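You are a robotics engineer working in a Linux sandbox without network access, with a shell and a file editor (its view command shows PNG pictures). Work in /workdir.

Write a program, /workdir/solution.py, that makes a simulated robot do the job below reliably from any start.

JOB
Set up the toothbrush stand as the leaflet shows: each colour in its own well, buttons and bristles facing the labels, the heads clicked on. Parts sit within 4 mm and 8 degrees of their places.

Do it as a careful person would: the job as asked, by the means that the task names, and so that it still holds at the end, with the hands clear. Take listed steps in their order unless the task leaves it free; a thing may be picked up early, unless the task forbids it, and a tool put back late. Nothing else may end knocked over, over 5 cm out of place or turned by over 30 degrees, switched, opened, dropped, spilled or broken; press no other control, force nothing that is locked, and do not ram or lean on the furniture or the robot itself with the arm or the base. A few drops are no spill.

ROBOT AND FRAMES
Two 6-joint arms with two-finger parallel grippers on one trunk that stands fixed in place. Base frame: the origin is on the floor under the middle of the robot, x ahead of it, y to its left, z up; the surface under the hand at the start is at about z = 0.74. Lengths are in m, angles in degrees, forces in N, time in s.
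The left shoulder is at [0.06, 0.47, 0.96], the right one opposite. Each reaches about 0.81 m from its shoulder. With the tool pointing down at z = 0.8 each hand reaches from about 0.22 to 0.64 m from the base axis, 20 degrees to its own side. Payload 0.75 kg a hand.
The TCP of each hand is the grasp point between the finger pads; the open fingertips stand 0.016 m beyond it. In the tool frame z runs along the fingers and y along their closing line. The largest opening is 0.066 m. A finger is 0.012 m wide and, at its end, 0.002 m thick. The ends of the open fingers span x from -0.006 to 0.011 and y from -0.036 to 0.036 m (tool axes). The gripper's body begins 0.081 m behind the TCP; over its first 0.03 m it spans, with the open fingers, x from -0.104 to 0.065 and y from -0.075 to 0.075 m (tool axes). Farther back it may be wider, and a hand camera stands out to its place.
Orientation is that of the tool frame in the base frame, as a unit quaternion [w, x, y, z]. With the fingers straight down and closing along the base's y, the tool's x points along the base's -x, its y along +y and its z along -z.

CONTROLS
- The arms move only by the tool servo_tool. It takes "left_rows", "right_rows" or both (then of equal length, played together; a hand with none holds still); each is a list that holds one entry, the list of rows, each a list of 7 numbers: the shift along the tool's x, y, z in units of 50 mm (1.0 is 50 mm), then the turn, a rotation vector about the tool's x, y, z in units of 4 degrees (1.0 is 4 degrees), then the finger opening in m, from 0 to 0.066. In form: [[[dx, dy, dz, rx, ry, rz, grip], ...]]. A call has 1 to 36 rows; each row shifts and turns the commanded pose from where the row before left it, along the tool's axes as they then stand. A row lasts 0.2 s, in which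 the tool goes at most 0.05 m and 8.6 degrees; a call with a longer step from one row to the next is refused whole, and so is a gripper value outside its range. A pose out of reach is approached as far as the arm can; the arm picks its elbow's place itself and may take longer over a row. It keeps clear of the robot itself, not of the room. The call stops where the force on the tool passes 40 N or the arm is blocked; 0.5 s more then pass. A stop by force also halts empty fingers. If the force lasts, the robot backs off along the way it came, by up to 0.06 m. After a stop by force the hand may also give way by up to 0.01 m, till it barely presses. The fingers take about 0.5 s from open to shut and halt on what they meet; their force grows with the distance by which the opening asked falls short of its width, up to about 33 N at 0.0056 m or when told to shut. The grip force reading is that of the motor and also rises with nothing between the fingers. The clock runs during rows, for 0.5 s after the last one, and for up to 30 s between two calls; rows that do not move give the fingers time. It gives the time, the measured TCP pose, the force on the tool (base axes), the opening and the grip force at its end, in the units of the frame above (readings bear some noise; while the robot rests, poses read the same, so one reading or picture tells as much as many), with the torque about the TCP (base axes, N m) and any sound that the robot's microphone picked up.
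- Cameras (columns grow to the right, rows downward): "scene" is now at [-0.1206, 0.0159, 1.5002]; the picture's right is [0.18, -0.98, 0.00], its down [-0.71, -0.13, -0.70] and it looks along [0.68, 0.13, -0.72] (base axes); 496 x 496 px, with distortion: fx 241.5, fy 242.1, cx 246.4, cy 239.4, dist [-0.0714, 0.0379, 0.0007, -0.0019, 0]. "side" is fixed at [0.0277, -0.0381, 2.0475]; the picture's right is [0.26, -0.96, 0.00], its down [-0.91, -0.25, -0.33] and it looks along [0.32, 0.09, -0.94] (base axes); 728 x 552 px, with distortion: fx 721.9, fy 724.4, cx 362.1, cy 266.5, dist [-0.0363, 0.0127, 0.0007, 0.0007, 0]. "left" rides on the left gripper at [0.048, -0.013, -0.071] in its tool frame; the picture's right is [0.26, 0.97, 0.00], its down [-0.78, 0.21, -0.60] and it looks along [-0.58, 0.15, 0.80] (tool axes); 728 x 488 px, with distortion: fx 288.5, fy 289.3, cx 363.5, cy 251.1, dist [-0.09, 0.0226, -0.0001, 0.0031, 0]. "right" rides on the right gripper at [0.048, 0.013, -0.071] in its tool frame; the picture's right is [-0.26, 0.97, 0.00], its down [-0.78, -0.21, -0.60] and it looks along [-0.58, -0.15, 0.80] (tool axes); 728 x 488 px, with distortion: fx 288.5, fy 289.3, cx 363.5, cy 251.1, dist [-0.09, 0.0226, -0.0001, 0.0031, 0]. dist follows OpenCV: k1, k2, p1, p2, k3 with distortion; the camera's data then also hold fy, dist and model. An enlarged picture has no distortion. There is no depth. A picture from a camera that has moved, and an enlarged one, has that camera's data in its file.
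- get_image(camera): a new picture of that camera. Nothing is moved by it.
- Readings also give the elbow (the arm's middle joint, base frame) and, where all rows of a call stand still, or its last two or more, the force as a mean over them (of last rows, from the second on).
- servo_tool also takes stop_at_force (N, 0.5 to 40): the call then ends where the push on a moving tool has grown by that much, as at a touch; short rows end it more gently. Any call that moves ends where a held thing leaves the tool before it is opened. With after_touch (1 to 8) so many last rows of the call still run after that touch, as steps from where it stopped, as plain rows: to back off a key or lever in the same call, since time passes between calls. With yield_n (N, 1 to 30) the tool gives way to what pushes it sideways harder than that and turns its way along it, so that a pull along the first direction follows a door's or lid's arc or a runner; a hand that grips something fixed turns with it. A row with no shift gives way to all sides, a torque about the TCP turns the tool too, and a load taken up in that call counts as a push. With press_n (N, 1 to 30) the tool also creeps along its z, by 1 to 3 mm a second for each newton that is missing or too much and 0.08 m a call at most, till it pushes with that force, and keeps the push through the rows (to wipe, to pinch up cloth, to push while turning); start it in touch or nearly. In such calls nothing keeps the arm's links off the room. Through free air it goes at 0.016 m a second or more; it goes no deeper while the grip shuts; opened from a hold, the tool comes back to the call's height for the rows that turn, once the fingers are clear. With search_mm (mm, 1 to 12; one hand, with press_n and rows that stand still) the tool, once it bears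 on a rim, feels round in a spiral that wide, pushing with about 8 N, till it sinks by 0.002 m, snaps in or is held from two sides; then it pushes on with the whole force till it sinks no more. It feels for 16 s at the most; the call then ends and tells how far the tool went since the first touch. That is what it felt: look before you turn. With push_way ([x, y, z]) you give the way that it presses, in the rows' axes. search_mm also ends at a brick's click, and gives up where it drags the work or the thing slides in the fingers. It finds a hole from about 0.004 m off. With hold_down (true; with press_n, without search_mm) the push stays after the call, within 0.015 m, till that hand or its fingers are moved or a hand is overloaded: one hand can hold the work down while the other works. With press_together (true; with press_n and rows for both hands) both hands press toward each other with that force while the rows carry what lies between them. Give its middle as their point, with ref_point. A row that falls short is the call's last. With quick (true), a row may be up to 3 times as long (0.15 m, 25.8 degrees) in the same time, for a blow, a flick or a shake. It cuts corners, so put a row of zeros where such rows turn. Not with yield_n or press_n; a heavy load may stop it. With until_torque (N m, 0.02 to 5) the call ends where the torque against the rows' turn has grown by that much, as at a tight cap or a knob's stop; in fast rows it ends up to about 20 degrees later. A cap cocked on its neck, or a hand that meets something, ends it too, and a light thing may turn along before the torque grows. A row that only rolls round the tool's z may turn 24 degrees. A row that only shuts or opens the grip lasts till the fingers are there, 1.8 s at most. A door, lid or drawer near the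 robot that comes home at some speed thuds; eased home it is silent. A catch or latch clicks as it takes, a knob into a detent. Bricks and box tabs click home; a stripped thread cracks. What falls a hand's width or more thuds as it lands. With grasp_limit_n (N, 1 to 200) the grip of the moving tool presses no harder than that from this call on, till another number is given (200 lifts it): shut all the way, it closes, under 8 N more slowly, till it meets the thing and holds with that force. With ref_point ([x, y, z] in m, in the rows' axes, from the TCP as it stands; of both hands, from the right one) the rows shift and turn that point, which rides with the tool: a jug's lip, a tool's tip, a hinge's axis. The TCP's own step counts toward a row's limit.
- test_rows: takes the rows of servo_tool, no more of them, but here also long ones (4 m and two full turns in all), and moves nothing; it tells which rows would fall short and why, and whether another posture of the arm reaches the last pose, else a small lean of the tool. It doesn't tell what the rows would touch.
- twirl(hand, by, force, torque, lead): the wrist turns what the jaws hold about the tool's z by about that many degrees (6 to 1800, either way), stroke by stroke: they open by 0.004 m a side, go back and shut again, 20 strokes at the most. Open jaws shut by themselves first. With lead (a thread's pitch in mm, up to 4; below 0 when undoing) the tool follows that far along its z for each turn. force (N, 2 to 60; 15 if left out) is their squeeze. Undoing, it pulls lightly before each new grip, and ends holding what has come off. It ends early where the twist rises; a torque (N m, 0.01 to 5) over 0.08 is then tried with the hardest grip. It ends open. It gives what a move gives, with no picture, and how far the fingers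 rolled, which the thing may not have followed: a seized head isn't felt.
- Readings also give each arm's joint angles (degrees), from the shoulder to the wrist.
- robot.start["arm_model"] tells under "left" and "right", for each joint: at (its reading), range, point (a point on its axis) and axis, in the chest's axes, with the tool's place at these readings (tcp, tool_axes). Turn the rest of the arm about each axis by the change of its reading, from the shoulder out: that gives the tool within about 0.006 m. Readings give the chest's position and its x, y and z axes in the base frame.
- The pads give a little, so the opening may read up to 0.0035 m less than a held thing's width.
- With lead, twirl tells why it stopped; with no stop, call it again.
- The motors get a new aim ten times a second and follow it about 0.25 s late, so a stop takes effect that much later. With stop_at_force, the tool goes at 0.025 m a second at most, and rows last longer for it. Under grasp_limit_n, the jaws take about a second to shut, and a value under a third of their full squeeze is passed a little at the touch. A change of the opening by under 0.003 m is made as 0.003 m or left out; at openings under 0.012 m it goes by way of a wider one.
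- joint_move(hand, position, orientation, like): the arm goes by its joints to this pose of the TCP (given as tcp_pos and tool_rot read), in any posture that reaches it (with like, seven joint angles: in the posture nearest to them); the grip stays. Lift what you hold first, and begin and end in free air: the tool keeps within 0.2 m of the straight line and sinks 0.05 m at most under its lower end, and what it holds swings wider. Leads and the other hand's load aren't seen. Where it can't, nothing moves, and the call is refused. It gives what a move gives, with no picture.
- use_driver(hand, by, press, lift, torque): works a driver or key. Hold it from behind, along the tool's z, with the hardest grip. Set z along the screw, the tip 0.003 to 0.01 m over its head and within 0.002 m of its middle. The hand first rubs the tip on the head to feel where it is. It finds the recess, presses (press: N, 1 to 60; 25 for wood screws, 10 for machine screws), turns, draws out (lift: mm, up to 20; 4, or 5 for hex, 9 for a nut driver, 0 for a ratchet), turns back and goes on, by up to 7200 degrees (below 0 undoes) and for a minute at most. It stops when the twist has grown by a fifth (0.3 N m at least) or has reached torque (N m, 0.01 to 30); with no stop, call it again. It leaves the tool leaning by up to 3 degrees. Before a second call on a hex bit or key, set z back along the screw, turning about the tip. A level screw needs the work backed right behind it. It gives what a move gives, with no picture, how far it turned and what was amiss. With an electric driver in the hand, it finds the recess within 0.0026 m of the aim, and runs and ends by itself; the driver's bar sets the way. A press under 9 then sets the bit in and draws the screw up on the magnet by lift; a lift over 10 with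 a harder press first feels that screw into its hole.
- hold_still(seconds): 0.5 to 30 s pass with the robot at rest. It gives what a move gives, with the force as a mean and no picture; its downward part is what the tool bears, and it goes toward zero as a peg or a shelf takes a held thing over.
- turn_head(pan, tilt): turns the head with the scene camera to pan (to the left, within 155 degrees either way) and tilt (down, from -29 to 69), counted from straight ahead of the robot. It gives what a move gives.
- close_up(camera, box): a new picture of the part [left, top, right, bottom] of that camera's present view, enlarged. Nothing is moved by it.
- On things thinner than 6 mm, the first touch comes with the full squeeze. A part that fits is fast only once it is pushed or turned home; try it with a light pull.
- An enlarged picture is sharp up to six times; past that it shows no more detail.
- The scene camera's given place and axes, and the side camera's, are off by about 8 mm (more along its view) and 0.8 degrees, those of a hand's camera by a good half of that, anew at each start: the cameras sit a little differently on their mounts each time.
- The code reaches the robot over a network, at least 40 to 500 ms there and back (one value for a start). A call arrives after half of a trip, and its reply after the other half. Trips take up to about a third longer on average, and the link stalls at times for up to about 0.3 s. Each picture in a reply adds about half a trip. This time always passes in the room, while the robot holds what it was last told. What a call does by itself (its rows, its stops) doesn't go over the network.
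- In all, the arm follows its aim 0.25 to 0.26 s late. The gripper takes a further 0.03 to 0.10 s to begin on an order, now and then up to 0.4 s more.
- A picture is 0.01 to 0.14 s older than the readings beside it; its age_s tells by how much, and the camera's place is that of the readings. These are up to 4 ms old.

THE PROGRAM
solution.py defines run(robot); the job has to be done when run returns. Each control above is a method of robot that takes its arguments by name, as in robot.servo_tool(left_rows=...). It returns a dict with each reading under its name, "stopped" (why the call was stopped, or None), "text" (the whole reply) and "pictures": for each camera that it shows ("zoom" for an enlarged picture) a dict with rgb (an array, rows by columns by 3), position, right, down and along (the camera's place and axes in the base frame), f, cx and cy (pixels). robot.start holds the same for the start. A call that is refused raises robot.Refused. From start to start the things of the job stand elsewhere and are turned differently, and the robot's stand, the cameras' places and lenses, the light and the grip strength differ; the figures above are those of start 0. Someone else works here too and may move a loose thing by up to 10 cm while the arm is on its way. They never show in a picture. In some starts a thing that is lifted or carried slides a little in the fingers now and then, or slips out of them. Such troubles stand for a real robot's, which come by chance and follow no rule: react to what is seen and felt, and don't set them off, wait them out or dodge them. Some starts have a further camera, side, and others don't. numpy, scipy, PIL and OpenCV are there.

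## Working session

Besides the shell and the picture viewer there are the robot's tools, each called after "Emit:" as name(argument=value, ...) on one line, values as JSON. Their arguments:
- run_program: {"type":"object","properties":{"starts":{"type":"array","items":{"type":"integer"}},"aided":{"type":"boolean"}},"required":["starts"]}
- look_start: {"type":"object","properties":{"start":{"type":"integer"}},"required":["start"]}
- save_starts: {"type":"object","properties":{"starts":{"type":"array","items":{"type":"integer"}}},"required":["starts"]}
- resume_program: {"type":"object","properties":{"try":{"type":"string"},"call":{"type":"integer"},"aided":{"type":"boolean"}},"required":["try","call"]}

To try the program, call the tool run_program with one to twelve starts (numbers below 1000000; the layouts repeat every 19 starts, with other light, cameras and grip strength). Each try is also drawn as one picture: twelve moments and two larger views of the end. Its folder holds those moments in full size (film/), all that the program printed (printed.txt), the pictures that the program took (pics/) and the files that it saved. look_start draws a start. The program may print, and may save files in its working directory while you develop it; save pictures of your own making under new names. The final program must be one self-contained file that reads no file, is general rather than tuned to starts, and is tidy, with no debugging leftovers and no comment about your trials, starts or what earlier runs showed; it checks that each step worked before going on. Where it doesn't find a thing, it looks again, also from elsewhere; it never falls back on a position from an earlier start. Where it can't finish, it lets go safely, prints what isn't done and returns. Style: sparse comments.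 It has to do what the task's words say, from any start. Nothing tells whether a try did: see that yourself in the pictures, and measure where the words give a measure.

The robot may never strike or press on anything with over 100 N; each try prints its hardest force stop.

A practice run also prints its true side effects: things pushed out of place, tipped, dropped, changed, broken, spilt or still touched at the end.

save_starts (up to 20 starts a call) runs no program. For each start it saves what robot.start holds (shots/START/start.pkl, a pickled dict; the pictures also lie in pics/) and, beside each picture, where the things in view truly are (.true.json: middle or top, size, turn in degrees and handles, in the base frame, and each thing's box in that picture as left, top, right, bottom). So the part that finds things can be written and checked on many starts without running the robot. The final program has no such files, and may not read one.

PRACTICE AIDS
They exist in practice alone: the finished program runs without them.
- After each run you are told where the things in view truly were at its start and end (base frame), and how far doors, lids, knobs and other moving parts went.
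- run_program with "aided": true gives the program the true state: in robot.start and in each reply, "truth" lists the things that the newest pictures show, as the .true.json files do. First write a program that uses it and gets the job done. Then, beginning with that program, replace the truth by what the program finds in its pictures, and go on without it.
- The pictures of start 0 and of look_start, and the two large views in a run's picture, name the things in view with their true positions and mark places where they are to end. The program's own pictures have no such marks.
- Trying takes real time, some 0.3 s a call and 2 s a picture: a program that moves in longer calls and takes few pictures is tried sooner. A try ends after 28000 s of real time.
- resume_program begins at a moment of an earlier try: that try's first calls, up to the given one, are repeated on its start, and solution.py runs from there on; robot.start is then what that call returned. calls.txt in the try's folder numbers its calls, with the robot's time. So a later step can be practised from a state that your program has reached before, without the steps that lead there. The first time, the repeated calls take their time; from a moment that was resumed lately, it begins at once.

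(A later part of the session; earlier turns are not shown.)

```bash
cd /workdir && ls && cat build.sh && wc -l src/*.py
```

```text
__pycache__
build.sh
c1.py
c2.py
c3.py
cal.pkl
cr.py
crop.py
d1.py
d2.py
d3.py
d4.py
dev.py
drop.py
dry.py
ed.py
exp
fg.py
finals
fitsio.py
g1.py
gates.py
hc
hc1.py
hc2.py
hc3.py
hc4.py
hc5.py
hc6.py
hc7.py
hc_data.pkl
hd.py
hf.py
k1.py
k2.py
k3.py
k4.py
k5.py
k6.py
lb.py
ly.py
ly2.py
m1.py
m2.py
m2b.py
m3.py
m4.py
m5.py
m6.py
mont.py
off.py
p10a.py
p10b.py
p10c.py
p8a.py
p8b.py
p8c.py
p9a.py
p9b.py
p9c.py
p9d.py
p9e.py
pics
plot.py
rect.py
runs
seq.py
shots
sl.py
slides.py
solution.py
src
src_ctx10
src_ctx4
src_ctx5
src_ctx6
src_ctx7
src_ctx8
src_ctx9
st.py
start0
summ.py
sv.py
sv2.py
sv3.py
t1.py
t10.py
t11.py
t2.py
t3.py
t4.py
t5.py
t6.py
t7.py
t8.py
t9.py
tm.py
tune.py
#!/bin/sh
cd /workdir && cat src/[a-z]_*.py "$@" > solution.py && python3 -m py_compile solution.py && wc -l solution.py
   191 src/a_geometry.py
   211 src/b_shapes.py
   179 src/c_belief.py
   172 src/d_vision.py
   214 src/e_arm.py
   234 src/f_cell.py
   190 src/g_plan.py
   328 src/h_search.py
   215 src/i_hands.py
   204 src/j_job.py
  2138 total
```

```bash
cd /workdir && cat src/f_cell.py src/g_plan.py
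```

```text
# ---------------------------------------------------------------- the cell: looking and travelling

WALL, CEILING, CRUISE = 0.80, 1.45, 0.95
TRUNK = prism(200, 700, 1, 773, 834, shift(x=-19.5))


def reachable(q):
    return ((q > JOINT_LOW) & (q < JOINT_HIGH)).all(-1)


def strain(q):
    """Cost of a posture: a straight elbow or wrist moves less exactly, and a joint near its end has no play."""
    _, _, elbow, roll, wrist, twist = np.moveaxis(q, -1, 0)
    excess = [(50 - elbow) / 8, (26 - wrist) / 9, (wrist - 105) / 12, (abs(twist) - 150) / 15, abs(roll) / 90]
    return (np.maximum(excess, 0) ** 2).sum(0)


def headroom(balls):
    x, _, z, radius = np.moveaxis(balls, -1, 0)
    return (np.minimum(np.minimum(z - TABLE, CEILING - z), WALL - x) - radius).min(-1)


class Cell:
    def __init__(self, robot):
        self.robot, self.belief = robot, Belief()
        self.clicked = False
        self.arms = [Arm(self, "left"), Arm(self, "right")]
        data = robot.start["pictures"]["scene"]
        self.camera = Camera(self.belief, "scene", data, None, told_pose(data), spread([7, 7, 12], 0.7))
        self.table = Node(self.belief)
        self.stand, self.leaflet, self.block, self.timer = (Thing(self.table, kind)
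                                                            for kind in ("stand", "leaflet", "block", "timer"))
        self.handles, self.rings = ([Thing(self.table, kind, c) for c in COLOURS] for kind in ("handle", "ring"))
        self.heads, self.hoods = ([Thing(self.table, kind) for _ in COLOURS] for kind in ("head", "hood"))
        self.parts = [*self.handles, self.timer, *self.heads, *self.rings, *self.hoods]
        self.things = [self.leaflet, self.stand, self.block, *self.parts]
        self.shunned = []

    def call(self, control, **arguments):
        reply = getattr(self.robot, control)(**arguments)
        for arm in self.arms:
            arm.read(reply)
        self.clicked |= "snap" in reply["text"] or "click" in reply["text"]
        return reply

    def other(self, arm):
        return self.arms[arm is self.arms[0]]

    def stack(self, thing):
        """The thing with what it stands in, or with the handle that it is on and all on that."""
        if thing in self.handles:
            return [other for other in self.things if thing in (other, other.parent)]
        return self.stack(thing.parent) if thing.parent in self.handles else [thing, thing.parent]

    def solids(self, but=()):
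        return [TRUNK] + [s for thing in self.things if thing.known and thing not in but for s in thing.solids()]

    def photo(self, camera, points):
        if camera is not self.camera:
            self.call("hold_still", seconds=0.5)
        return Picture(camera, self.robot.close_up(camera=camera.name, box=camera.box(points))["pictures"]["zoom"])

    def screens(self, camera, but=()):
        """The solids and balls that can hide something from this camera."""
        balls = np.vstack([arm.balls(lens=camera is not arm.camera) for arm in self.arms])
        return self.solids([*self.hoods, self.leaflet, *but]), balls

    def viewer(self, picture, thing):
        """Gives, for a pose of the thing before the camera, the part of its outline that can be seen."""
        pose, screens = thing.pose, self.screens(picture.camera, [thing] * (thing.kind == "ring"))

        def outline(T):
            eye = inv(T)[:3, 3]
            rows = thing.outline(eye)
            points = apply(T, rows[:, :3])
            rows = rows[(points[:, 2] > 0.03) & picture.holds(picture.pixels(points))]
            return rows[in_sight(apply(pose, eye), apply(pose, rows[:, :3]), *screens)]

        return outline

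    def fit(self, picture, thing, slack=0):
        T, H = self.belief.relate(picture.camera, thing)
        return Fit(picture, self.viewer(picture, thing), T, H @ self.belief.P @ H.T + slack), H

    def measure(self, picture, thing):
        """True where the picture shows the thing (which is then noted), False where not, None where it cannot."""
        fit, H = self.fit(picture, thing)
        if len(fit.rows) < 14:
            return None
        if fit.merit() < 0.9:
            fit = max(fit, self.fit(picture, thing)[0], key=Fit.merit)
        if fit.merit() < 0.83:
            loose = max((self.fit(picture, thing, thing.slack * share)[0] for share in (0.1, 1)), key=Fit.merit)
            if loose.merit() > max(fit.merit() + 0.15, 0.7) and loose.count > 20:
                thing.loosen(loose.cov - fit.cov)
                fit = loose
        if fit.quality < 0.6 or fit.surprise > 40:
            return None if fit.quality > 0.45 or len(fit.rows) < 25 else False
        fit.tell(self.belief, H)
        return True

    def look(self, camera, things, points=None):
        """Measures the things in a new picture, and tells how it went for each."""
        picture = self.photo(camera, things[-1].corners() if points is None else points)
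        return [self.measure(picture, thing) for thing in things]

    def calibrate_fingers(self, arm):
        rows = finger_outline(arm.width / MM)
        rows[:, :3] *= MM
        picture = self.photo(arm.camera, apply(arm.tool.pose, rows[:, :3]))
        T, H = self.belief.relate(arm.camera, arm.tool)
        fit = max((Fit(picture, lambda _: rows, T, H @ self.belief.P @ H.T) for _ in range(6)), key=Fit.merit)
        if fit.quality > 0.9:
            fit.tell(self.belief, H)
        return fit.quality > 0.9

    def room(self, arm, q, solids, opening=None):
        """The gap round the arm and its load at joints q."""
        balls = arm.balls(q, opening, arm.part)
        centres, radii = balls[..., :3], balls[..., 3]
        other = self.other(arm)
        other = other.balls(np.array([other.q, *other.claims]), part=other.part).reshape(-1, 4)
        other, some = other[other[:, 3] > 6 * MM][::2], np.s_[..., ::3, None]
        apart = norm(centres[..., ::3, None, :] - other[:, :3]) - radii[some] - other[:, 3] - 0.035
        return np.minimum(np.minimum(clearance(balls, solids), apart.min((-1, -2))), headroom(balls))

    def route(self, arm, goal):
        """Joint waypoints to the goal that keep clear of everything and keep the load upright."""
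        solids, ends = self.solids(self.stack(arm.part) if arm.part else ()), np.array([arm.q, goal])
        tools = arm.tool_at(ends)
        gaps = np.maximum(self.room(arm, ends, solids), -4 * MM) - 1.5 * MM
        tipping = 180 if arm.part is None else (25 if arm.part in self.handles else 45) + lean(tools @ arm.part.T).max()

        def free(q):
            tool = arm.tool_at(q)
            needed = (gaps + 0.2 * norm(tool[:, None, :3, 3] - tools[:, :3, 3])).min(1)
            upright = arm.part is None or lean(tool @ arm.part.T) < tipping
            return (self.room(arm, q, solids) > np.minimum(needed, 0.02)) & upright

        def passable(a, b):
            between = np.linspace(a, b, int(abs(b - a) @ [1.4, 1.4, 1, 0.3, 0.5, 0.3] / 1.2) + 2)
            return free(between[len(between) // 7::4]).all() and free(between).all()

        lows = arm.balls(ends, part=arm.part)
        rise = np.clip(CRUISE - (lows[..., 2] - lows[..., 3]).min(1), 0, None)
        arch = arm.solve(arm.drawn_in(shift(z=rise) @ tools))
        ways = [[goal]]
        if norm(tools[0, :2, 3] - tools[1, :2, 3]) > 0.06 or abs(goal - arm.q).max() > 40:
            swung = blend(*arch, np.linspace(0, 1, 2 + int(abs(arch[1] - arch[0]).max() / 20)))
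            ways = [[*way, goal] for way in (swung, arch) if reachable(way).all()] + ways
        for way in ways:
            if all(passable(a, b) for a, b in zip([arm.q, *way], way)):
                return way
        for count in (120, 300, 300):
            size = RANDOM.uniform(0.1, 1, (count, 1)) * count / 120
            vias = arm.tool_at(blend(*ends, np.clip(RANDOM.uniform(-0.3, 1.3, count), 0, 1)))
            vias[:, :3, 3] += size * RANDOM.normal([0, 0, 0.1], 0.05, (count, 3)) - vias[:, :3, 2] * size * 0.05
            vias = arm.solve(arm.drawn_in(vias)) + size * RANDOM.normal(0, 4, (count, 6))
            vias[:, 2] = np.maximum(vias[:, 2], 42)
            vias = vias[reachable(vias)]
            nodes = np.vstack([ends, vias[free(vias)]])
            cost = norm((nodes[:, None] - nodes) * [1, 1, 1, 0.4, 0.5, 0.3]) + 3
            passed = set()
            for _ in range(3 * count):
                before = dijkstra(cost, indices=1, return_predecessors=True)[1]
                chain = [0]
                while before[chain[-1]] >= 0:
                    chain.append(before[chain[-1]])
                if chain[-1] != 1:
                    break
                for a, b in zip(chain, chain[1:]):
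                    if (a, b) not in passed and not passable(nodes[a], nodes[b]):
                        cost[a, b] = cost[b, a] = np.inf
                        break
                    passed.add((a, b))
                else:
                    return nodes[chain[1:]]
        raise Setback(f"no way for the {arm.side} arm")

    def travel(self, arm, q):
        if abs(q - arm.q).max() > 1.5:
            if not any(arm.follow(self.route(arm, q), 0.03 if arm.part else 0.042) for _ in range(2)):
                raise Setback(f"the {arm.side} arm was stopped on its way")
            arm.arrive(q)

    def free_arms(self):
        return [arm for arm in self.arms if arm.part is None]

    def withdraw(self):
        """Takes the empty hands home."""
        arms = sorted(self.free_arms(), key=lambda arm: -arm.pose[2, 3])
        for arm in arms * 2:
            try:
                self.travel(arm, arm.home)
            except Setback:
                arm.line(shift(z=0.03) @ arm.tool.pose @ shift(z=-0.01))
        for arm in arms:
            self.travel(arm, arm.home)

    def vantages(self, arm, points, dislike=None, but=(), near=0.2, floor=TABLE):
        """Postures from which the arm's camera sees these points, as (cost, joints), the best first."""
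        middle = (points.min(0) + points.max(0)) / 2
        nearest = max(near, 2.4 * norm(points - middle).max())
        swing, tilt, away = (v.ravel() for v in np.meshgrid(np.arange(-165, 166, 15), np.arange(0, 61, 12),
                                                            nearest + np.array([0, 0.05, 0.11, 0.2, 0.3])))
        tools = slant(heading(middle - arm.mount[:3, 3]) + swing, tilt)
        aside = np.radians(22)
        tools[:, :3, 3] = middle - apply(tools @ arm.camera.T, np.array([0, -np.sin(aside), np.cos(aside)])
                                         * away[:, None, None])[:, 0]
        q = arm.solve(tools)
        eyes = (tools @ arm.camera.T)[:, :3, 3]
        cost = away / 0.12 + 0.3 * strain(q) + abs(q - arm.q).max(1) / 150 + (swing / 110) ** 4
        if dislike is not None:
            cost += dislike(unit(eyes - middle))
        good = np.flatnonzero(reachable(q))
        good = good[(self.room(arm, q[good], self.solids([arm.part])) > 0.025) & (tools[good, 2, 3] > floor + 0.04)]
        good = good[np.argsort(cost[good])][:80]
        solids, balls = self.solids([self.leaflet, *but]), self.other(arm).balls()
        for i in good:
            cost[i] += 8 * (1 - in_sight(eyes[i], points, solids, balls).mean())
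        return [(cost[i], q[i]) for i in good[np.argsort(cost[good])]]

    def peer(self, arms, points, dislike=None, **options):
        """Takes one of these arms to where its camera sees the points, and gives that camera."""
        choice = [(cost, arm, q) for arm in arms for cost, q in self.vantages(arm, points, dislike, **options)[:3]]
        for _, arm, q in sorted(choice, key=lambda option: option[0]):
            try:
                self.travel(arm, q)
                return arm.camera
            except Setback:
                continue
        return self.camera


# ---------------------------------------------------------------- planning grips

TILTS, AZIMUTHS = np.r_[0:76:5, 90, -90, -105], np.arange(0, 360, 5)
# For each kind: height of the grip (mm), reach of the fingertips past the axis (mm), squeeze (N), best tilt.
GRIPS = {"timer": (56, 8, 14, 25), "handle": (130, 9, 200, 20), "ring": (0, 4.3, 12, 15),
         "head": (14, 7, 200, 45), "hood": (61, 8, 10, 35)}
FACING = ("handle", "head")
HOVER, SLIDE, RELAY_COST = 15 * MM, 22 * MM, 5.0

Move = namedtuple("Move", "cost part arm grip seat bearing")


class Grips:
    """All the ways to hold a part, by tilt and azimuth: the tool's pose in the part's frame."""

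    def __init__(self, part):
        height, reach, self.squeeze, best = GRIPS[part.kind]
        tilt, radius = TILTS[:, None] + 0.0 * AZIMUTHS, RADIUS[part.kind]
        if part.lying:
            reach = min(reach, radius - 4.5)
        sin, cos = abs(np.sin(np.radians(tilt))), np.maximum(np.cos(np.radians(tilt)), 0.01)
        height = np.maximum(height, 2 + 4.6 * sin + reach * cos)
        self.pad = np.array([3.5, 0, 15.35 - reach]) * MM
        self.poses = shift(z=height * MM) @ slant(AZIMUTHS, tilt) @ shift(*-self.pad)
        clear = np.minimum((radius + 12) / np.maximum(sin, 0.01), (HEIGHT[part.kind] - height + 12) / cos)
        self.backs = self.poses @ shift(z=-(clear + reach) * MM)
        self.width = 2 * radius * MM
        self.cost = np.where(abs(tilt) < 90, ((tilt - best) / 32) ** 2, np.inf)
        if part.kind == "head" and not part.lying:  # its stem has eight flats, and rolls if it is held by a corner
            self.cost[:, AZIMUTHS % 45 > 0] = np.inf


class Station:
    """A place where a part is taken up or put down, and what each grip costs there."""

    def __init__(self, cell, part, pose, lift, solids):
        self.cell, self.part, self.solids = cell, part, solids
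        self.grips, self.joints, self.costs = Grips(part), {}, {}
        tools = pose @ self.grips.poses
        for arm in cell.arms:
            q = arm.solve(np.array([tools, pose @ self.grips.backs, shift(z=lift) @ tools]))
            cost = strain(q[0]) + 0.5 * strain(q[1:]).max(0)
            for failed in (tool for user, tool in cell.shunned if user is arm):
                cost += 7 * np.exp(-(((tools - failed) / [0.5, 0.5, 0.5, 0.03]) ** 2).sum((-1, -2)))
            smooth = (abs(q - q[0]) < 50).all((0, -1)) & (abs(tools[..., 2, 1]) < 0.1)
            self.joints[arm], self.costs[arm] = q, np.where(reachable(q).all(0) & smooth, cost, np.inf)

    def check_room(self, margin=3 * MM):
        for arm, cost in self.costs.items():
            good = np.isfinite(cost)
            if good.any():
                at, back, up = self.joints[arm][:, good]
                balls = arm.balls(np.array([at, (at + back) / 2, back, (at + up) / 2, up]), self.grips.width + PLAY)
                body = balls[..., 2 * len(FINGER):, :]
                gap = np.minimum(clearance(balls, self.solids), headroom(body)).min(0)
                cost[good] += np.where(gap > margin, (np.maximum(16 * MM - gap, 0) / (6 * MM)) ** 2, np.inf)
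        return self

    def cheapest(self):
        return min((cost + self.grips.cost).min(initial=99) for cost in self.costs.values())


def source_of(cell, part, solids=None):
    """The station where a part is now; in a hand, it has just the one grip."""
    solids = cell.solids(cell.stack(part)) if solids is None else solids
    station = Station(cell, part, part.pose, part.lift, solids)
    for arm in cell.arms:
        if arm.part is part:
            for cost in station.costs.values():
                cost[:] = np.inf
            station.costs[arm][arm.hold] = station.grips.cost[arm.hold] = 0
            return station
    return station.check_room()


class Seat:
    """Where one of these parts goes on its host, and the heights above that at which it has to find its way in."""

    def __init__(self, parts, host, position, *gates):
        self.parts, self.host, self.T = parts, host, shift(*np.array(position) * MM)
        self.gates, self.entry = [gate * MM for gate in gates], gates[0] * MM
        self.part, self.good = None, False

    @property
    def pose(self):
        return self.host.pose @ self.T

    def goal(self, bearing):
        return self.pose @ turn(2, bearing - yaw(self.pose))

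    def solids(self):
        return self.parts[0].solids(self.pose)

    def jostle(self):
        if isinstance(self.host, Thing):
            self.host.jostle()

    def holds(self, part):
        offset = place(inv(self.pose) @ part.pose)
        return norm(offset[:2]) < 3 * MM and offset[2] < self.entry - 5 * MM

    def station(self, cell, part, more=()):
        beneath = cell.stack(self.host) if self.host in cell.handles else []
        return Station(cell, part, self.pose, self.entry + HOVER, cell.solids([part, *beneath]) + list(more))


def turns(fixed, free, arm):
    """For each yaw of the free station, the cost of the best grip that serves both, with that grip's index."""
    steps = np.arange(len(AZIMUTHS))
    turned = np.moveaxis(free.costs[arm][:, (steps[:, None] + steps) % len(steps)], 1, 0)
    total = (fixed.grips.cost + fixed.costs[arm] + turned).reshape(len(steps), -1)
    return total.min(1), total.argmin(1)


def spots(cell, part, more):
    """Free places on the table to put a part down on, with a cost for being near other things."""
    points = np.array([(x, y, TABLE) for x in np.arange(0.285, 0.6, 0.04) for y in np.arange(-0.3, 0.5, 0.04)])
    gaps = distance(points + 5 * MM * Z, cell.solids([part]) + list(more), 0.09)
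    return [(Seat([part], cell.table, point / MM, 0), ((0.09 - gap) / 0.04) ** 2)
            for point, gap in zip(points, gaps) if gap > 0.035]


def cheaper(move, plan, places):
    """This move or a better one to one of these places; the room at a place is checked only where there is hope."""
    hopes = np.array([plan(*option).cost for option in places])
    for i in np.argsort(hopes)[:40]:
        if hopes[i] < move.cost:
            places[i][2].check_room()
            move = min(move, plan(*places[i]), key=lambda option: option.cost)
    return move


def plan_turn(cell, source, move, more):
    """A move that lays a fallen part down again, pointing so that it can then be gripped at many tilts."""
    part, places = source.part, []
    poses = part.laid(np.arange(0, 360, 45), 180 - heading(part.pose[2]))
    for (spot, extra), pose in itertools.product(spots(cell, part, more)[::3], poses):
        bed = Seat([part], cell.table, (0, 0, 0), 0)
        bed.T = spot.T @ pose
        if distance(apply(bed.T, part.balls()[:, :3]), [*source.solids, *more], 0.05).min() > 0.04:
            places.append((bed, extra, bed.station(cell, part, more)))

    def lay(bed, extra, station):
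        onward = min(cost[(TILTS >= 50) & (TILTS <= 70)].min(1).clip(max=60).mean() for cost in station.costs.values())
        costs = np.array([source.costs[arm] + station.costs[arm] for arm in cell.arms])
        side, *grip = np.unravel_index(costs.argmin(), costs.shape)
        return Move(costs.min() + 2 * onward + extra, part, cell.arms[side], tuple(grip), bed, yaw(bed.pose))

    return cheaper(move, lay, places)


def plan_move(cell, part, seat, aside=False, more=()):
    """The next move of a part: into its seat, or to a spot on the table from which it gets there better."""
    source, target = source_of(cell, part), seat.station(cell, part).check_room()
    facing = part.kind in FACING

    def best(goal, station, extra):
        moves = []
        for arm in cell.arms:
            cost, grip = turns(source, station, arm)
            k = (cost + extra).argmin()
            moves.append(Move((cost + extra)[k], part, arm, divmod(grip[k], len(AZIMUTHS)), goal,
                              yaw(goal.pose) + AZIMUTHS[k]))
        return min(moves, key=lambda move: move.cost)

    def relay(spot, extra, station):
        onward = np.min([turns(target, station, arm)[0] for arm in cell.arms], 0).clip(max=60)
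        return best(spot, station, (onward if facing else onward.min()) + extra + RELAY_COST)

    move = best(seat, target, np.where(aside | (facing & (AZIMUTHS > 0)), np.inf, 0))
    if move.cost > source.cheapest() + target.cheapest() + RELAY_COST:
        places = [(spot, extra, spot.station(cell, part, more)) for spot, extra in spots(cell, part, more)]
        move = cheaper(move, relay, places)
    return plan_turn(cell, source, move, more) if part.lying and not np.isfinite(move.cost) else move


def next_seat(cell, seats):
    """The seat to fill first, so that it does not bar the way to the others."""
    costs = {}

    def cost(seat, filled):
        if (seat, filled) not in costs:
            more = [solid for other in filled for solid in other.solids()]
            costs[seat, filled] = seat.station(cell, seat.parts[0], more).check_room().cheapest()
        return costs[seat, filled]

    return min(itertools.permutations(seats),
               key=lambda order: sum(cost(seat, frozenset(order[:i])) for i, seat in enumerate(order)))[0]
```

```bash
cd /workdir && cat src/i_hands.py src/j_job.py
```

```text
# ---------------------------------------------------------------- taking and putting

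class Hands(Search):
    def confirm(self, arm, part, wide):
        """Measures the part, and what stands near it, from the hand that is about to take it."""
        points = around(part.corners(), 0.08, part.height) if wide else part.corners()
        picture = self.photo(arm.camera, points)
        for thing in self.loose_things() * wide:
            if thing is not part and distance(place(part.pose), thing.solids(), 0.2) < 0.12:
                if self.measure(picture, thing) is False:
                    raise Lost(thing)
        seen = self.measure(picture, part)
        if part.kind in FACING and not wide:
            angle, gain, lead = self.front(picture, part)
            if abs(angle) > 15 and min(gain, lead) > 7:
                self.turn_about(part, angle)
                self.measure(picture, part)
                raise Setback(f"the {part.name} faces another way")
        if seen is False or not (seen or wide):
            raise Lost(part)

    def take(self, move):
        arm, part, grips = move.arm, move.part, Grips(move.part)
        hold, back = grips.poses[move.grip], grips.backs[move.grip]
        arm.opening = grips.width + PLAY
        afar = arm.solve(shift(z=0.03) @ part.pose @ back @ shift(z=-0.06))
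        if reachable(afar) and self.room(arm, afar, self.solids()) > 0.015:
            self.travel(arm, afar)
            self.confirm(arm, part, True)
        self.travel(arm, arm.solve(part.pose @ back))
        self.confirm(arm, part, False)
        solids = self.solids(self.stack(part))
        if self.room(arm, arm.solve(part.pose @ hold), solids) < 0:
            raise Setback(f"the {part.name} is too close to something")
        arm.glide(part.pose @ back)
        arm.glide(part.pose @ hold)
        arm.settle(part.pose @ hold, grips.pad, 0.9 * MM, 1.2 * MM)
        arm.grip(0, grasp_limit_n=grips.squeeze)
        arm.hold, arm.retreat = move.grip, inv(hold) @ back
        if abs(arm.width - grips.width + 1.3 * MM) > 2.5 * MM:
            self.let_go(arm, part)
            raise Lost(part)
        T, A, lift = inv(arm.tool.pose) @ part.pose, adjoint(hold @ shift(*grips.pad)), part.lift
        T = shift(y=-apply(T @ hold, grips.pad)[1]) @ T
        if not part.loose:
            part.parent.loosen(part.parent.slack * 0.05)
        part.rest(arm.tool, T, A @ spread([1.5, 0.3, 1], [1.5, 2.5, 1.5]) @ A.T,
                  A @ spread([4, 0.3, 4], [3, 10, 3]) @ A.T)
        arm.part, arm.held_width = part, arm.width
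        if not move.seat.holds(part):
            arm.line(shift(z=lift) @ arm.tool.pose)

    def let_go(self, arm, part):
        arm.part, arm.claims = None, []
        arm.grip(Grips(part).width + PLAY)
        arm.line(arm.tool.pose @ arm.retreat)

    def beneath(self, seat, part):
        """What shows where the seat is; what lies inside a hood does not show truly."""
        if seat.host not in self.handles:
            return [seat.host] * (seat.host is self.stand)
        rim = part.pose[2, 3] if part.kind == "hood" else np.inf
        return [thing for thing in self.stack(seat.host)
                if thing is seat.host or thing is not part and thing.pose[2, 3] + thing.height < rim]

    def track(self, part, pictures):
        """Notes how far the held part has slid along its length, if these pictures show that it has."""
        start, merits = part.T, {}
        for slide in np.arange(-24, 33, 4) * MM:
            if abs(slide) < part.height / 2:
                part.T = start @ shift(z=-slide)
                fits = [self.fit(picture, part, 0.03 * part.slack)[0] for picture in pictures]
                merits[slide] = sum(fit.merit() for fit in fits if len(fit.rows) >= 20) + 0.1 * (slide == 0)
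        slide = max(merits, key=merits.get)
        part.T = start @ shift(z=-slide)
        part.loosen(0.2 * part.slack * (slide != 0))

    def sight(self, arm, seat, camera):
        """Measures the held part against its seat, from its own hand and from the other, whose camera it gives."""
        part = arm.part
        things = [*self.beneath(seat, part), part]
        box = np.array(list(itertools.product((-0.03, 0.03), (-0.03, 0.03), (-0.025, 0.015))))
        near = np.vstack([place(part.pose) + box, apply(seat.pose, Z * seat.gates[-1]) + box / 2])
        points, own = np.vstack([near, part.corners()]), unit(place(arm.camera.pose - part.pose))
        camera = camera or self.peer([self.other(arm)], near, lambda ways: 3 * (ways @ own) ** 2, but=things)
        pictures = [self.photo(arm.camera, points), self.photo(camera, points)]
        self.track(part, pictures)
        seen = [[self.measure(picture, thing) for thing in things] for picture in pictures]
        hosts = seen[0][:-1] + seen[1][:-1]
        if seat.host is not self.table and True not in hosts:
            if self.look(camera, [self.stand]) == [False]:
                raise Lost(self.stand)
            if seat.host in self.handles and False in hosts and self.inspect(seat.host) is False:
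                raise Lost(seat.host)
        if not (self.measure(pictures[0], part) or seen[0][-1] or seen[1][-1] or seat.host is self.table):
            raise Setback(f"the {part.name} is not in the hand as it should be")
        return camera

    def insert(self, arm, seat, bearing):
        """Lowers the held part into its seat, gate by gate, and gives the camera that watches it."""
        part, camera, aside, misses = arm.part, None, np.zeros(2), 0
        end = HEAD_TRAVEL if part.kind == "head" and seat.host is not self.table else -0.5 * MM

        def above(height):
            return shift(*aside, height) @ seat.goal(bearing) @ inv(part.T)

        def offset():
            return place(part.pose - seat.pose)

        def sinks(gate, floor):
            if offset()[2] > gate - 3 * MM and norm(offset()[:2] - aside) > 2 * MM:
                return False
            start = max(offset()[2], floor + MM)
            for height in np.linspace(start, floor, 2 + int((start - floor) / 0.02))[1:]:
                arm.line(above(height), 0.008)
                if offset()[2] > height + 3 * MM:
                    arm.line(above(height - 4 * MM), 0.008)
                if offset()[2] > max(height + 4 * MM, gate - 4 * MM):
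                    return False
            return True

        def seated():
            self.look(arm.camera, [part])
            leeway = (12 if seat.host is self.table else 5.5) * MM
            return norm(offset()[:2]) < leeway and offset()[2] < end + 4 * MM and lean(inv(seat.pose) @ part.pose) < 5

        if seat.holds(part) and sinks(seat.entry, min(end, offset()[2])) and seated():
            return self.camera
        gates, high = list(seat.gates), arm.solve(above(seat.entry + HOVER + SLIDE))
        if norm(offset()[:2]) > 0.02 and reachable(high) and self.room(arm, high, self.solids([part])) > 5 * MM:
            self.travel(arm, high)
            picture = self.photo(arm.camera, np.vstack([part.corners(), part.corners() - SLIDE * Z]))
            self.track(part, [picture])
            self.measure(picture, part)
        while misses < 5:
            gate = gates[0]
            if offset()[2] < gate + 8 * MM and norm(offset()[:2]) < 0.02:
                arm.line(shift(z=gate + HOVER - offset()[2]) @ arm.tool.pose)
            if gate == seat.entry:
                self.travel(arm, arm.solve(above(gate + HOVER)))
                arm.claims = arm.solve(np.array([above(0), above(0) @ arm.retreat]))
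            part.jostle()
            camera = self.sight(arm, seat, camera)
            if gate != seat.entry and norm(offset()[:2]) > 11 * MM:
                raise Setback(f"the {part.name} has come down beside its seat")
            arm.glide(above(gate + 10 * MM))
            arm.creep(above(gate + np.linspace(10, 3, 4) * MM), True)
            arm.settle(above(gate + 3 * MM), place(part.T), 0.8 * MM, 2.5 * MM)
            arm.creep(above(np.arange(gate + 3 * MM, max(gate - 6 * MM, end), -2 * MM)), False)
            if len(gates) > 1 and sinks(gate, gates[1] + HOVER):
                gates, aside = gates[1:], np.zeros(2)
            elif len(gates) == 1 and sinks(gate, end) and seated():
                return camera
            else:
                misses += 1
                aside = spokes([2.1 * misses])[0, :2] * MM * (misses > 1)
                seat.jostle()
        raise Setback(f"the {part.name} does not go in")

    def click_on(self, arm, seat, bearing):
        """Presses the held head straight down, harder and harder, till it clicks."""
        part, trim = arm.part, np.zeros(6)

        def level():
            return shift(z=(part.pose - seat.pose)[2, 3]) @ seat.goal(bearing) @ inv(part.T)

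        for force in (*range(3, 28, 3), *range(28, 41, 2)):
            pushed = arm.push(level(), place(part.T), force, trim)
            trim += 0.6 * (arm.solve(level()) - arm.q)
            strained = not pushed or (force > 30 and arm.force > 28)
            if self.clicked or strained or (part.pose - seat.pose)[2, 3] < -8 * MM:
                break
        arm.push(level(), place(part.T), 0, 0)

    def put(self, move):
        """Puts the held part where the move says, lets go and measures how it sits."""
        arm, part, seat = move.arm, move.part, move.seat
        final, self.clicked = seat.host is not self.table, False
        bearing = yaw(self.stand.pose) if final and part.kind in FACING else move.bearing
        try:
            camera = self.insert(arm, seat, bearing)
        except Setback:
            offset = place(part.pose - seat.pose)
            if arm.part is part and norm(offset[:2]) < 0.04:
                arm.line(arm.drawn_in(shift(z=max(seat.entry + HOVER + SLIDE - offset[2], 0)) @ arm.tool.pose))
            raise
        if final and part.kind == "head":
            self.click_on(arm, seat, bearing)
        held = inv(seat.pose) @ part.pose
        seat.jostle()
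        if final:
            part.rest(seat.host, seat.T @ turn(2, yaw(held)), spread([0.4, 0.4, 0.5], [0.5, 0.5, 2]),
                      IN_SEAT, seat.entry + HOVER)
        else:
            T = seat.T @ shift(*held[:2, 3]) @ turn(2, yaw(held))
            part.rest(self.table, T, on_table(T, 2, 2), on_table(T, 6, 12))
        self.let_go(arm, part)
        things = [*self.beneath(seat, part), part]
        seen = self.look(arm.camera, things)[-1]
        if not ((self.inspect(part) if part.kind == "handle" else self.look(camera, things)[-1]) or seen):
            raise Lost(part)

    def fell_in(self, part, seat):
        """Looks whether a part that was lost over its seat has dropped into it."""
        if seat.host is self.table or norm(place(part.pose - seat.pose)[:2]) > 0.03:
            return False
        T = seat.T @ turn(2, yaw(part.pose) - yaw(seat.pose)) @ shift(z=HEAD_TRAVEL / 2 * (part.kind == "head"))
        part.rest(seat.host, T, IN_SEAT, IN_SEAT, seat.entry + HOVER)
        self.withdraw()
        if part.kind == "handle":
            return self.inspect(part)
        things = [*self.beneath(seat, part), part]
        return self.look(self.peer(self.free_arms(), part.corners(), but=things), things)[-1]


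# ---------------------------------------------------------------- the job

PATIENCE, MOST_STEPS = 25, 50


class Job(Hands):
    def __init__(self, robot):
        super().__init__(robot)
        self.stages, self.errand, self.cleared = [], None, set()

    def rise(self):
        for arm in self.arms:
            up = shift(z=max(1.12 - arm.tool.pose[2, 3], 0)) @ arm.tool.pose
            arm.line(shift(*place(arm.mount - up) * [0.15, 0.15, 0]) @ up, 0.03)

    def survey(self):
        """Finds the things, calibrates the arms and lays out the seats in the leaflet's order."""
        self.withdraw()
        if not self.leaflet.found:
            self.find(self.leaflet, [self.photo(self.camera, around([(0.19, -0.4), (0.9, 0.6)], 0, 0.19))])
        self.need([self.stand])
        for arm in self.arms:
            if not arm.calibrated:
                self.calibrate(arm)
        self.seek(self.things)
        wells = max(itertools.permutations(range(3)), key=lambda order: self.labels[order, range(3)].sum())
        self.stages = [
            [Seat([self.timer], self.stand, (WELLS[3], WELL_Y, TIMER_FLOOR), STAND_TOP - TIMER_FLOOR)],
            [Seat([handle], self.stand, (WELLS[well], WELL_Y, WELL_FLOOR), STAND_TOP - WELL_FLOOR)
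             for handle, well in zip(self.handles, wells)],
            [Seat([ring], handle, (0, 0, SHOULDER), SHAFT_TIP - SHOULDER, COLLAR - SHOULDER)
             for ring, handle in zip(self.rings, self.handles)],
            [Seat(self.heads, handle, (0, 0, HEAD_SEAT), SHAFT_TIP - HEAD_SEAT) for handle in self.handles],
            [Seat(self.hoods, handle, (0, 0, SHOULDER), HEAD_SEAT + HEIGHT["head"] + 1 - SHOULDER, HEIGHT["ring"])
             for handle in self.handles],
        ]

    def seats(self):
        return [seat for stage in self.stages for seat in stage]

    def seat_of(self, part):
        return next(seat for seat in self.seats() if part in seat.parts)

    def lose(self, thing):
        super().lose(thing)
        for seat in self.seats():
            if seat.part is thing:
                seat.part, seat.good = None, False

    def need(self, things):
        """Makes sure that one of these things is known."""
        if not any(thing.found for thing in things):
            for thing in things:
                thing.fallen = True
                self.wonder(thing)
            self.seek(things)
        if not any(thing.found for thing in things):
            raise Missing(f"no {things[0].name} was found")
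        return [thing for thing in things if thing.found]

    def within(self, seat, part, way, degrees):
        offset = inv(seat.T) @ part.T
        askew = abs(wrap(yaw(part.pose) - yaw(self.stand.pose))) if part.kind in FACING else 0
        return norm(place(offset)) < way and max(lean(offset), askew) < degrees

    def judge(self, seat, part):
        """Counts the seat as filled if the part sits well within the limits, or if no more can be done about it."""
        clicked = part.kind == "head" and self.clicked
        seated = clicked or part.kind != "head"
        if seated and not self.within(seat, part, 3 * MM, 5):
            part.loosen(0.3 * IN_SEAT)
            self.inspect(part) if part.kind == "handle" else self.verify(part)
        snug = seated and self.within(seat, part, 3 * MM, 5)
        seat.good = seated and self.within(seat, part, 4 * MM, 8)
        part.slack = SEATED if snug else IN_SEAT
        part.tries += not snug
        seat.part = part if snug or clicked or part.tries > 2 else None

    def make_way(self):
        """A move that brings a part out from behind the stand before the handles wall it in, if one is needed."""
        full = [solid for seat in self.stages[1]
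                for solid in seat.solids() + self.hoods[0].solids(seat.pose @ shift(z=SHOULDER * MM))]
        for part in self.rings + self.hoods:
            if part.found and part not in self.cleared:
                now, later = (source_of(self, part, self.solids([part, *self.handles]) + more).cheapest()
                              for more in ([], full))
                if later > max(now + 5, 12):
                    return part, self.seat_of(part), True, full
                self.cleared.add(part)
        return None

    def unblock(self, part):
        """A move that takes away the nearest neighbour of a part that cannot be gripped."""
        if not self.verify(part):
            raise Lost(part)
        others = [other for other in self.parts if other is not part and other in self.loose_things()]
        zone = [prism(125, 125, 125, 0, 10, shift(*place(part.pose)[:2] / MM, TABLE / MM))]
        for other in sorted(others, key=lambda other: norm(place(other.pose - part.pose)))[:2]:
            errand = other, self.seat_of(other), True, zone
            if norm(place(other.pose - part.pose)) < 0.15 and np.isfinite(plan_move(self, *errand).cost):
                return errand
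        raise Setback(f"the {part.name} cannot be gripped")

    def next_move(self):
        """Plans the next move in the leaflet's order."""
        if len(self.free_arms()) < 2:
            part, seat, aside, more = self.errand
            return plan_move(self, part, seat, aside or not seat.host.found, more)
        seats = next([seat for seat in stage if not seat.part] for stage in self.stages
                     if not all(seat.part for seat in stage))
        self.errand = self.make_way() if seats == self.stages[1] else None
        if self.errand:
            self.cleared.add(self.errand[0])
            return plan_move(self, *self.errand)
        begun = [(seat, [part]) for seat in seats for part in seat.parts if part.found and part.parent is seat.host]
        seat, parts = begun[0] if begun else (next_seat(self, seats), None)
        parts = parts or self.need([part for part in seat.parts if part.parent in (self.table, self.block)])
        for part in parts:
            if not (part.faced or part.lying):
                self.face(part)
                self.withdraw()
        move = min((plan_move(self, part, seat, not part.faced) for part in parts), key=lambda option: option.cost)
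        self.errand = (move.part, seat, not move.part.faced, ()) if np.isfinite(move.cost) else self.unblock(move.part)
        return move if np.isfinite(move.cost) else plan_move(self, *self.errand)

    def advance(self):
        self.patrol(self.loose_things())
        self.seek([thing for thing in self.things if thing.strayed and self.doubt[thing].max() > 1])
        self.need([self.stand])
        move = self.next_move()
        arm, part, seat = move.arm, move.part, move.seat
        if not np.isfinite(move.cost):
            raise Setback(f"there is no way to move the {part.name}")
        hold = Grips(part).poses[move.grip]
        try:
            if arm.part is None:
                tool = part.pose @ hold
                self.take(move)
            tool = seat.goal(move.bearing) @ hold
            self.put(move)
        except Lost as lost:
            if lost.thing is not part or not self.fell_in(part, seat):
                raise
        except Setback:
            self.shunned.append((arm, tool))
            raise
        if seat.host is not self.table:
            self.judge(seat, part)
        if part.kind == "ring" and seat.part and seat.host.yaw_doubt() > 2.5:
            self.inspect(seat.host)
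            self.judge(self.seat_of(seat.host), seat.host)

    def complete(self):
        return bool(self.stages) and all(seat.part for seat in self.seats())

    def work(self):
        self.rise()
        setbacks = 0
        for _ in range(MOST_STEPS):
            try:
                self.advance() if self.stages else self.survey()
                if self.complete():
                    self.patrol([self.stand, self.timer, *self.handles])
            except (Setback, self.robot.Refused) as trouble:
                print("Setback:", trouble)
                setbacks += PATIENCE / 3 if isinstance(trouble, Missing) else 1
                if isinstance(trouble, Lost):
                    self.lose(trouble.thing)
            if self.complete() or setbacks >= PATIENCE:
                break

    def set_down(self, arm):
        """Puts the held part on a free spot of the table, or failing that on what is beneath it."""
        move = plan_move(self, arm.part, self.seat_of(arm.part), True)
        with suppress(Setback, self.robot.Refused):
            if np.isfinite(move.cost):
                self.put(move)
        with suppress(Setback):
            if arm.part is not None:
                drop = max(arm.part.corners()[:, 2].min() - TABLE, 0)
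                arm.line(shift(z=-drop) @ arm.tool.pose, stop_at_force=8)
                self.let_go(arm, arm.part)

    def finish(self):
        """Leaves both hands empty and clear, and tells what is not done."""
        for arm in self.arms:
            if arm.part is not None:
                self.set_down(arm)
        try:
            self.withdraw()
        except Setback:
            self.rise()
        left = [f"{seat.parts[0].name} on the {seat.host.name}" for seat in self.seats() if not seat.good]
        print("Not done: " + ", ".join(left) if left else "Done." if self.stages else "Not done: anything.")


def run(robot):
    job = Job(robot)
    try:
        job.work()
    finally:
        job.finish()
```

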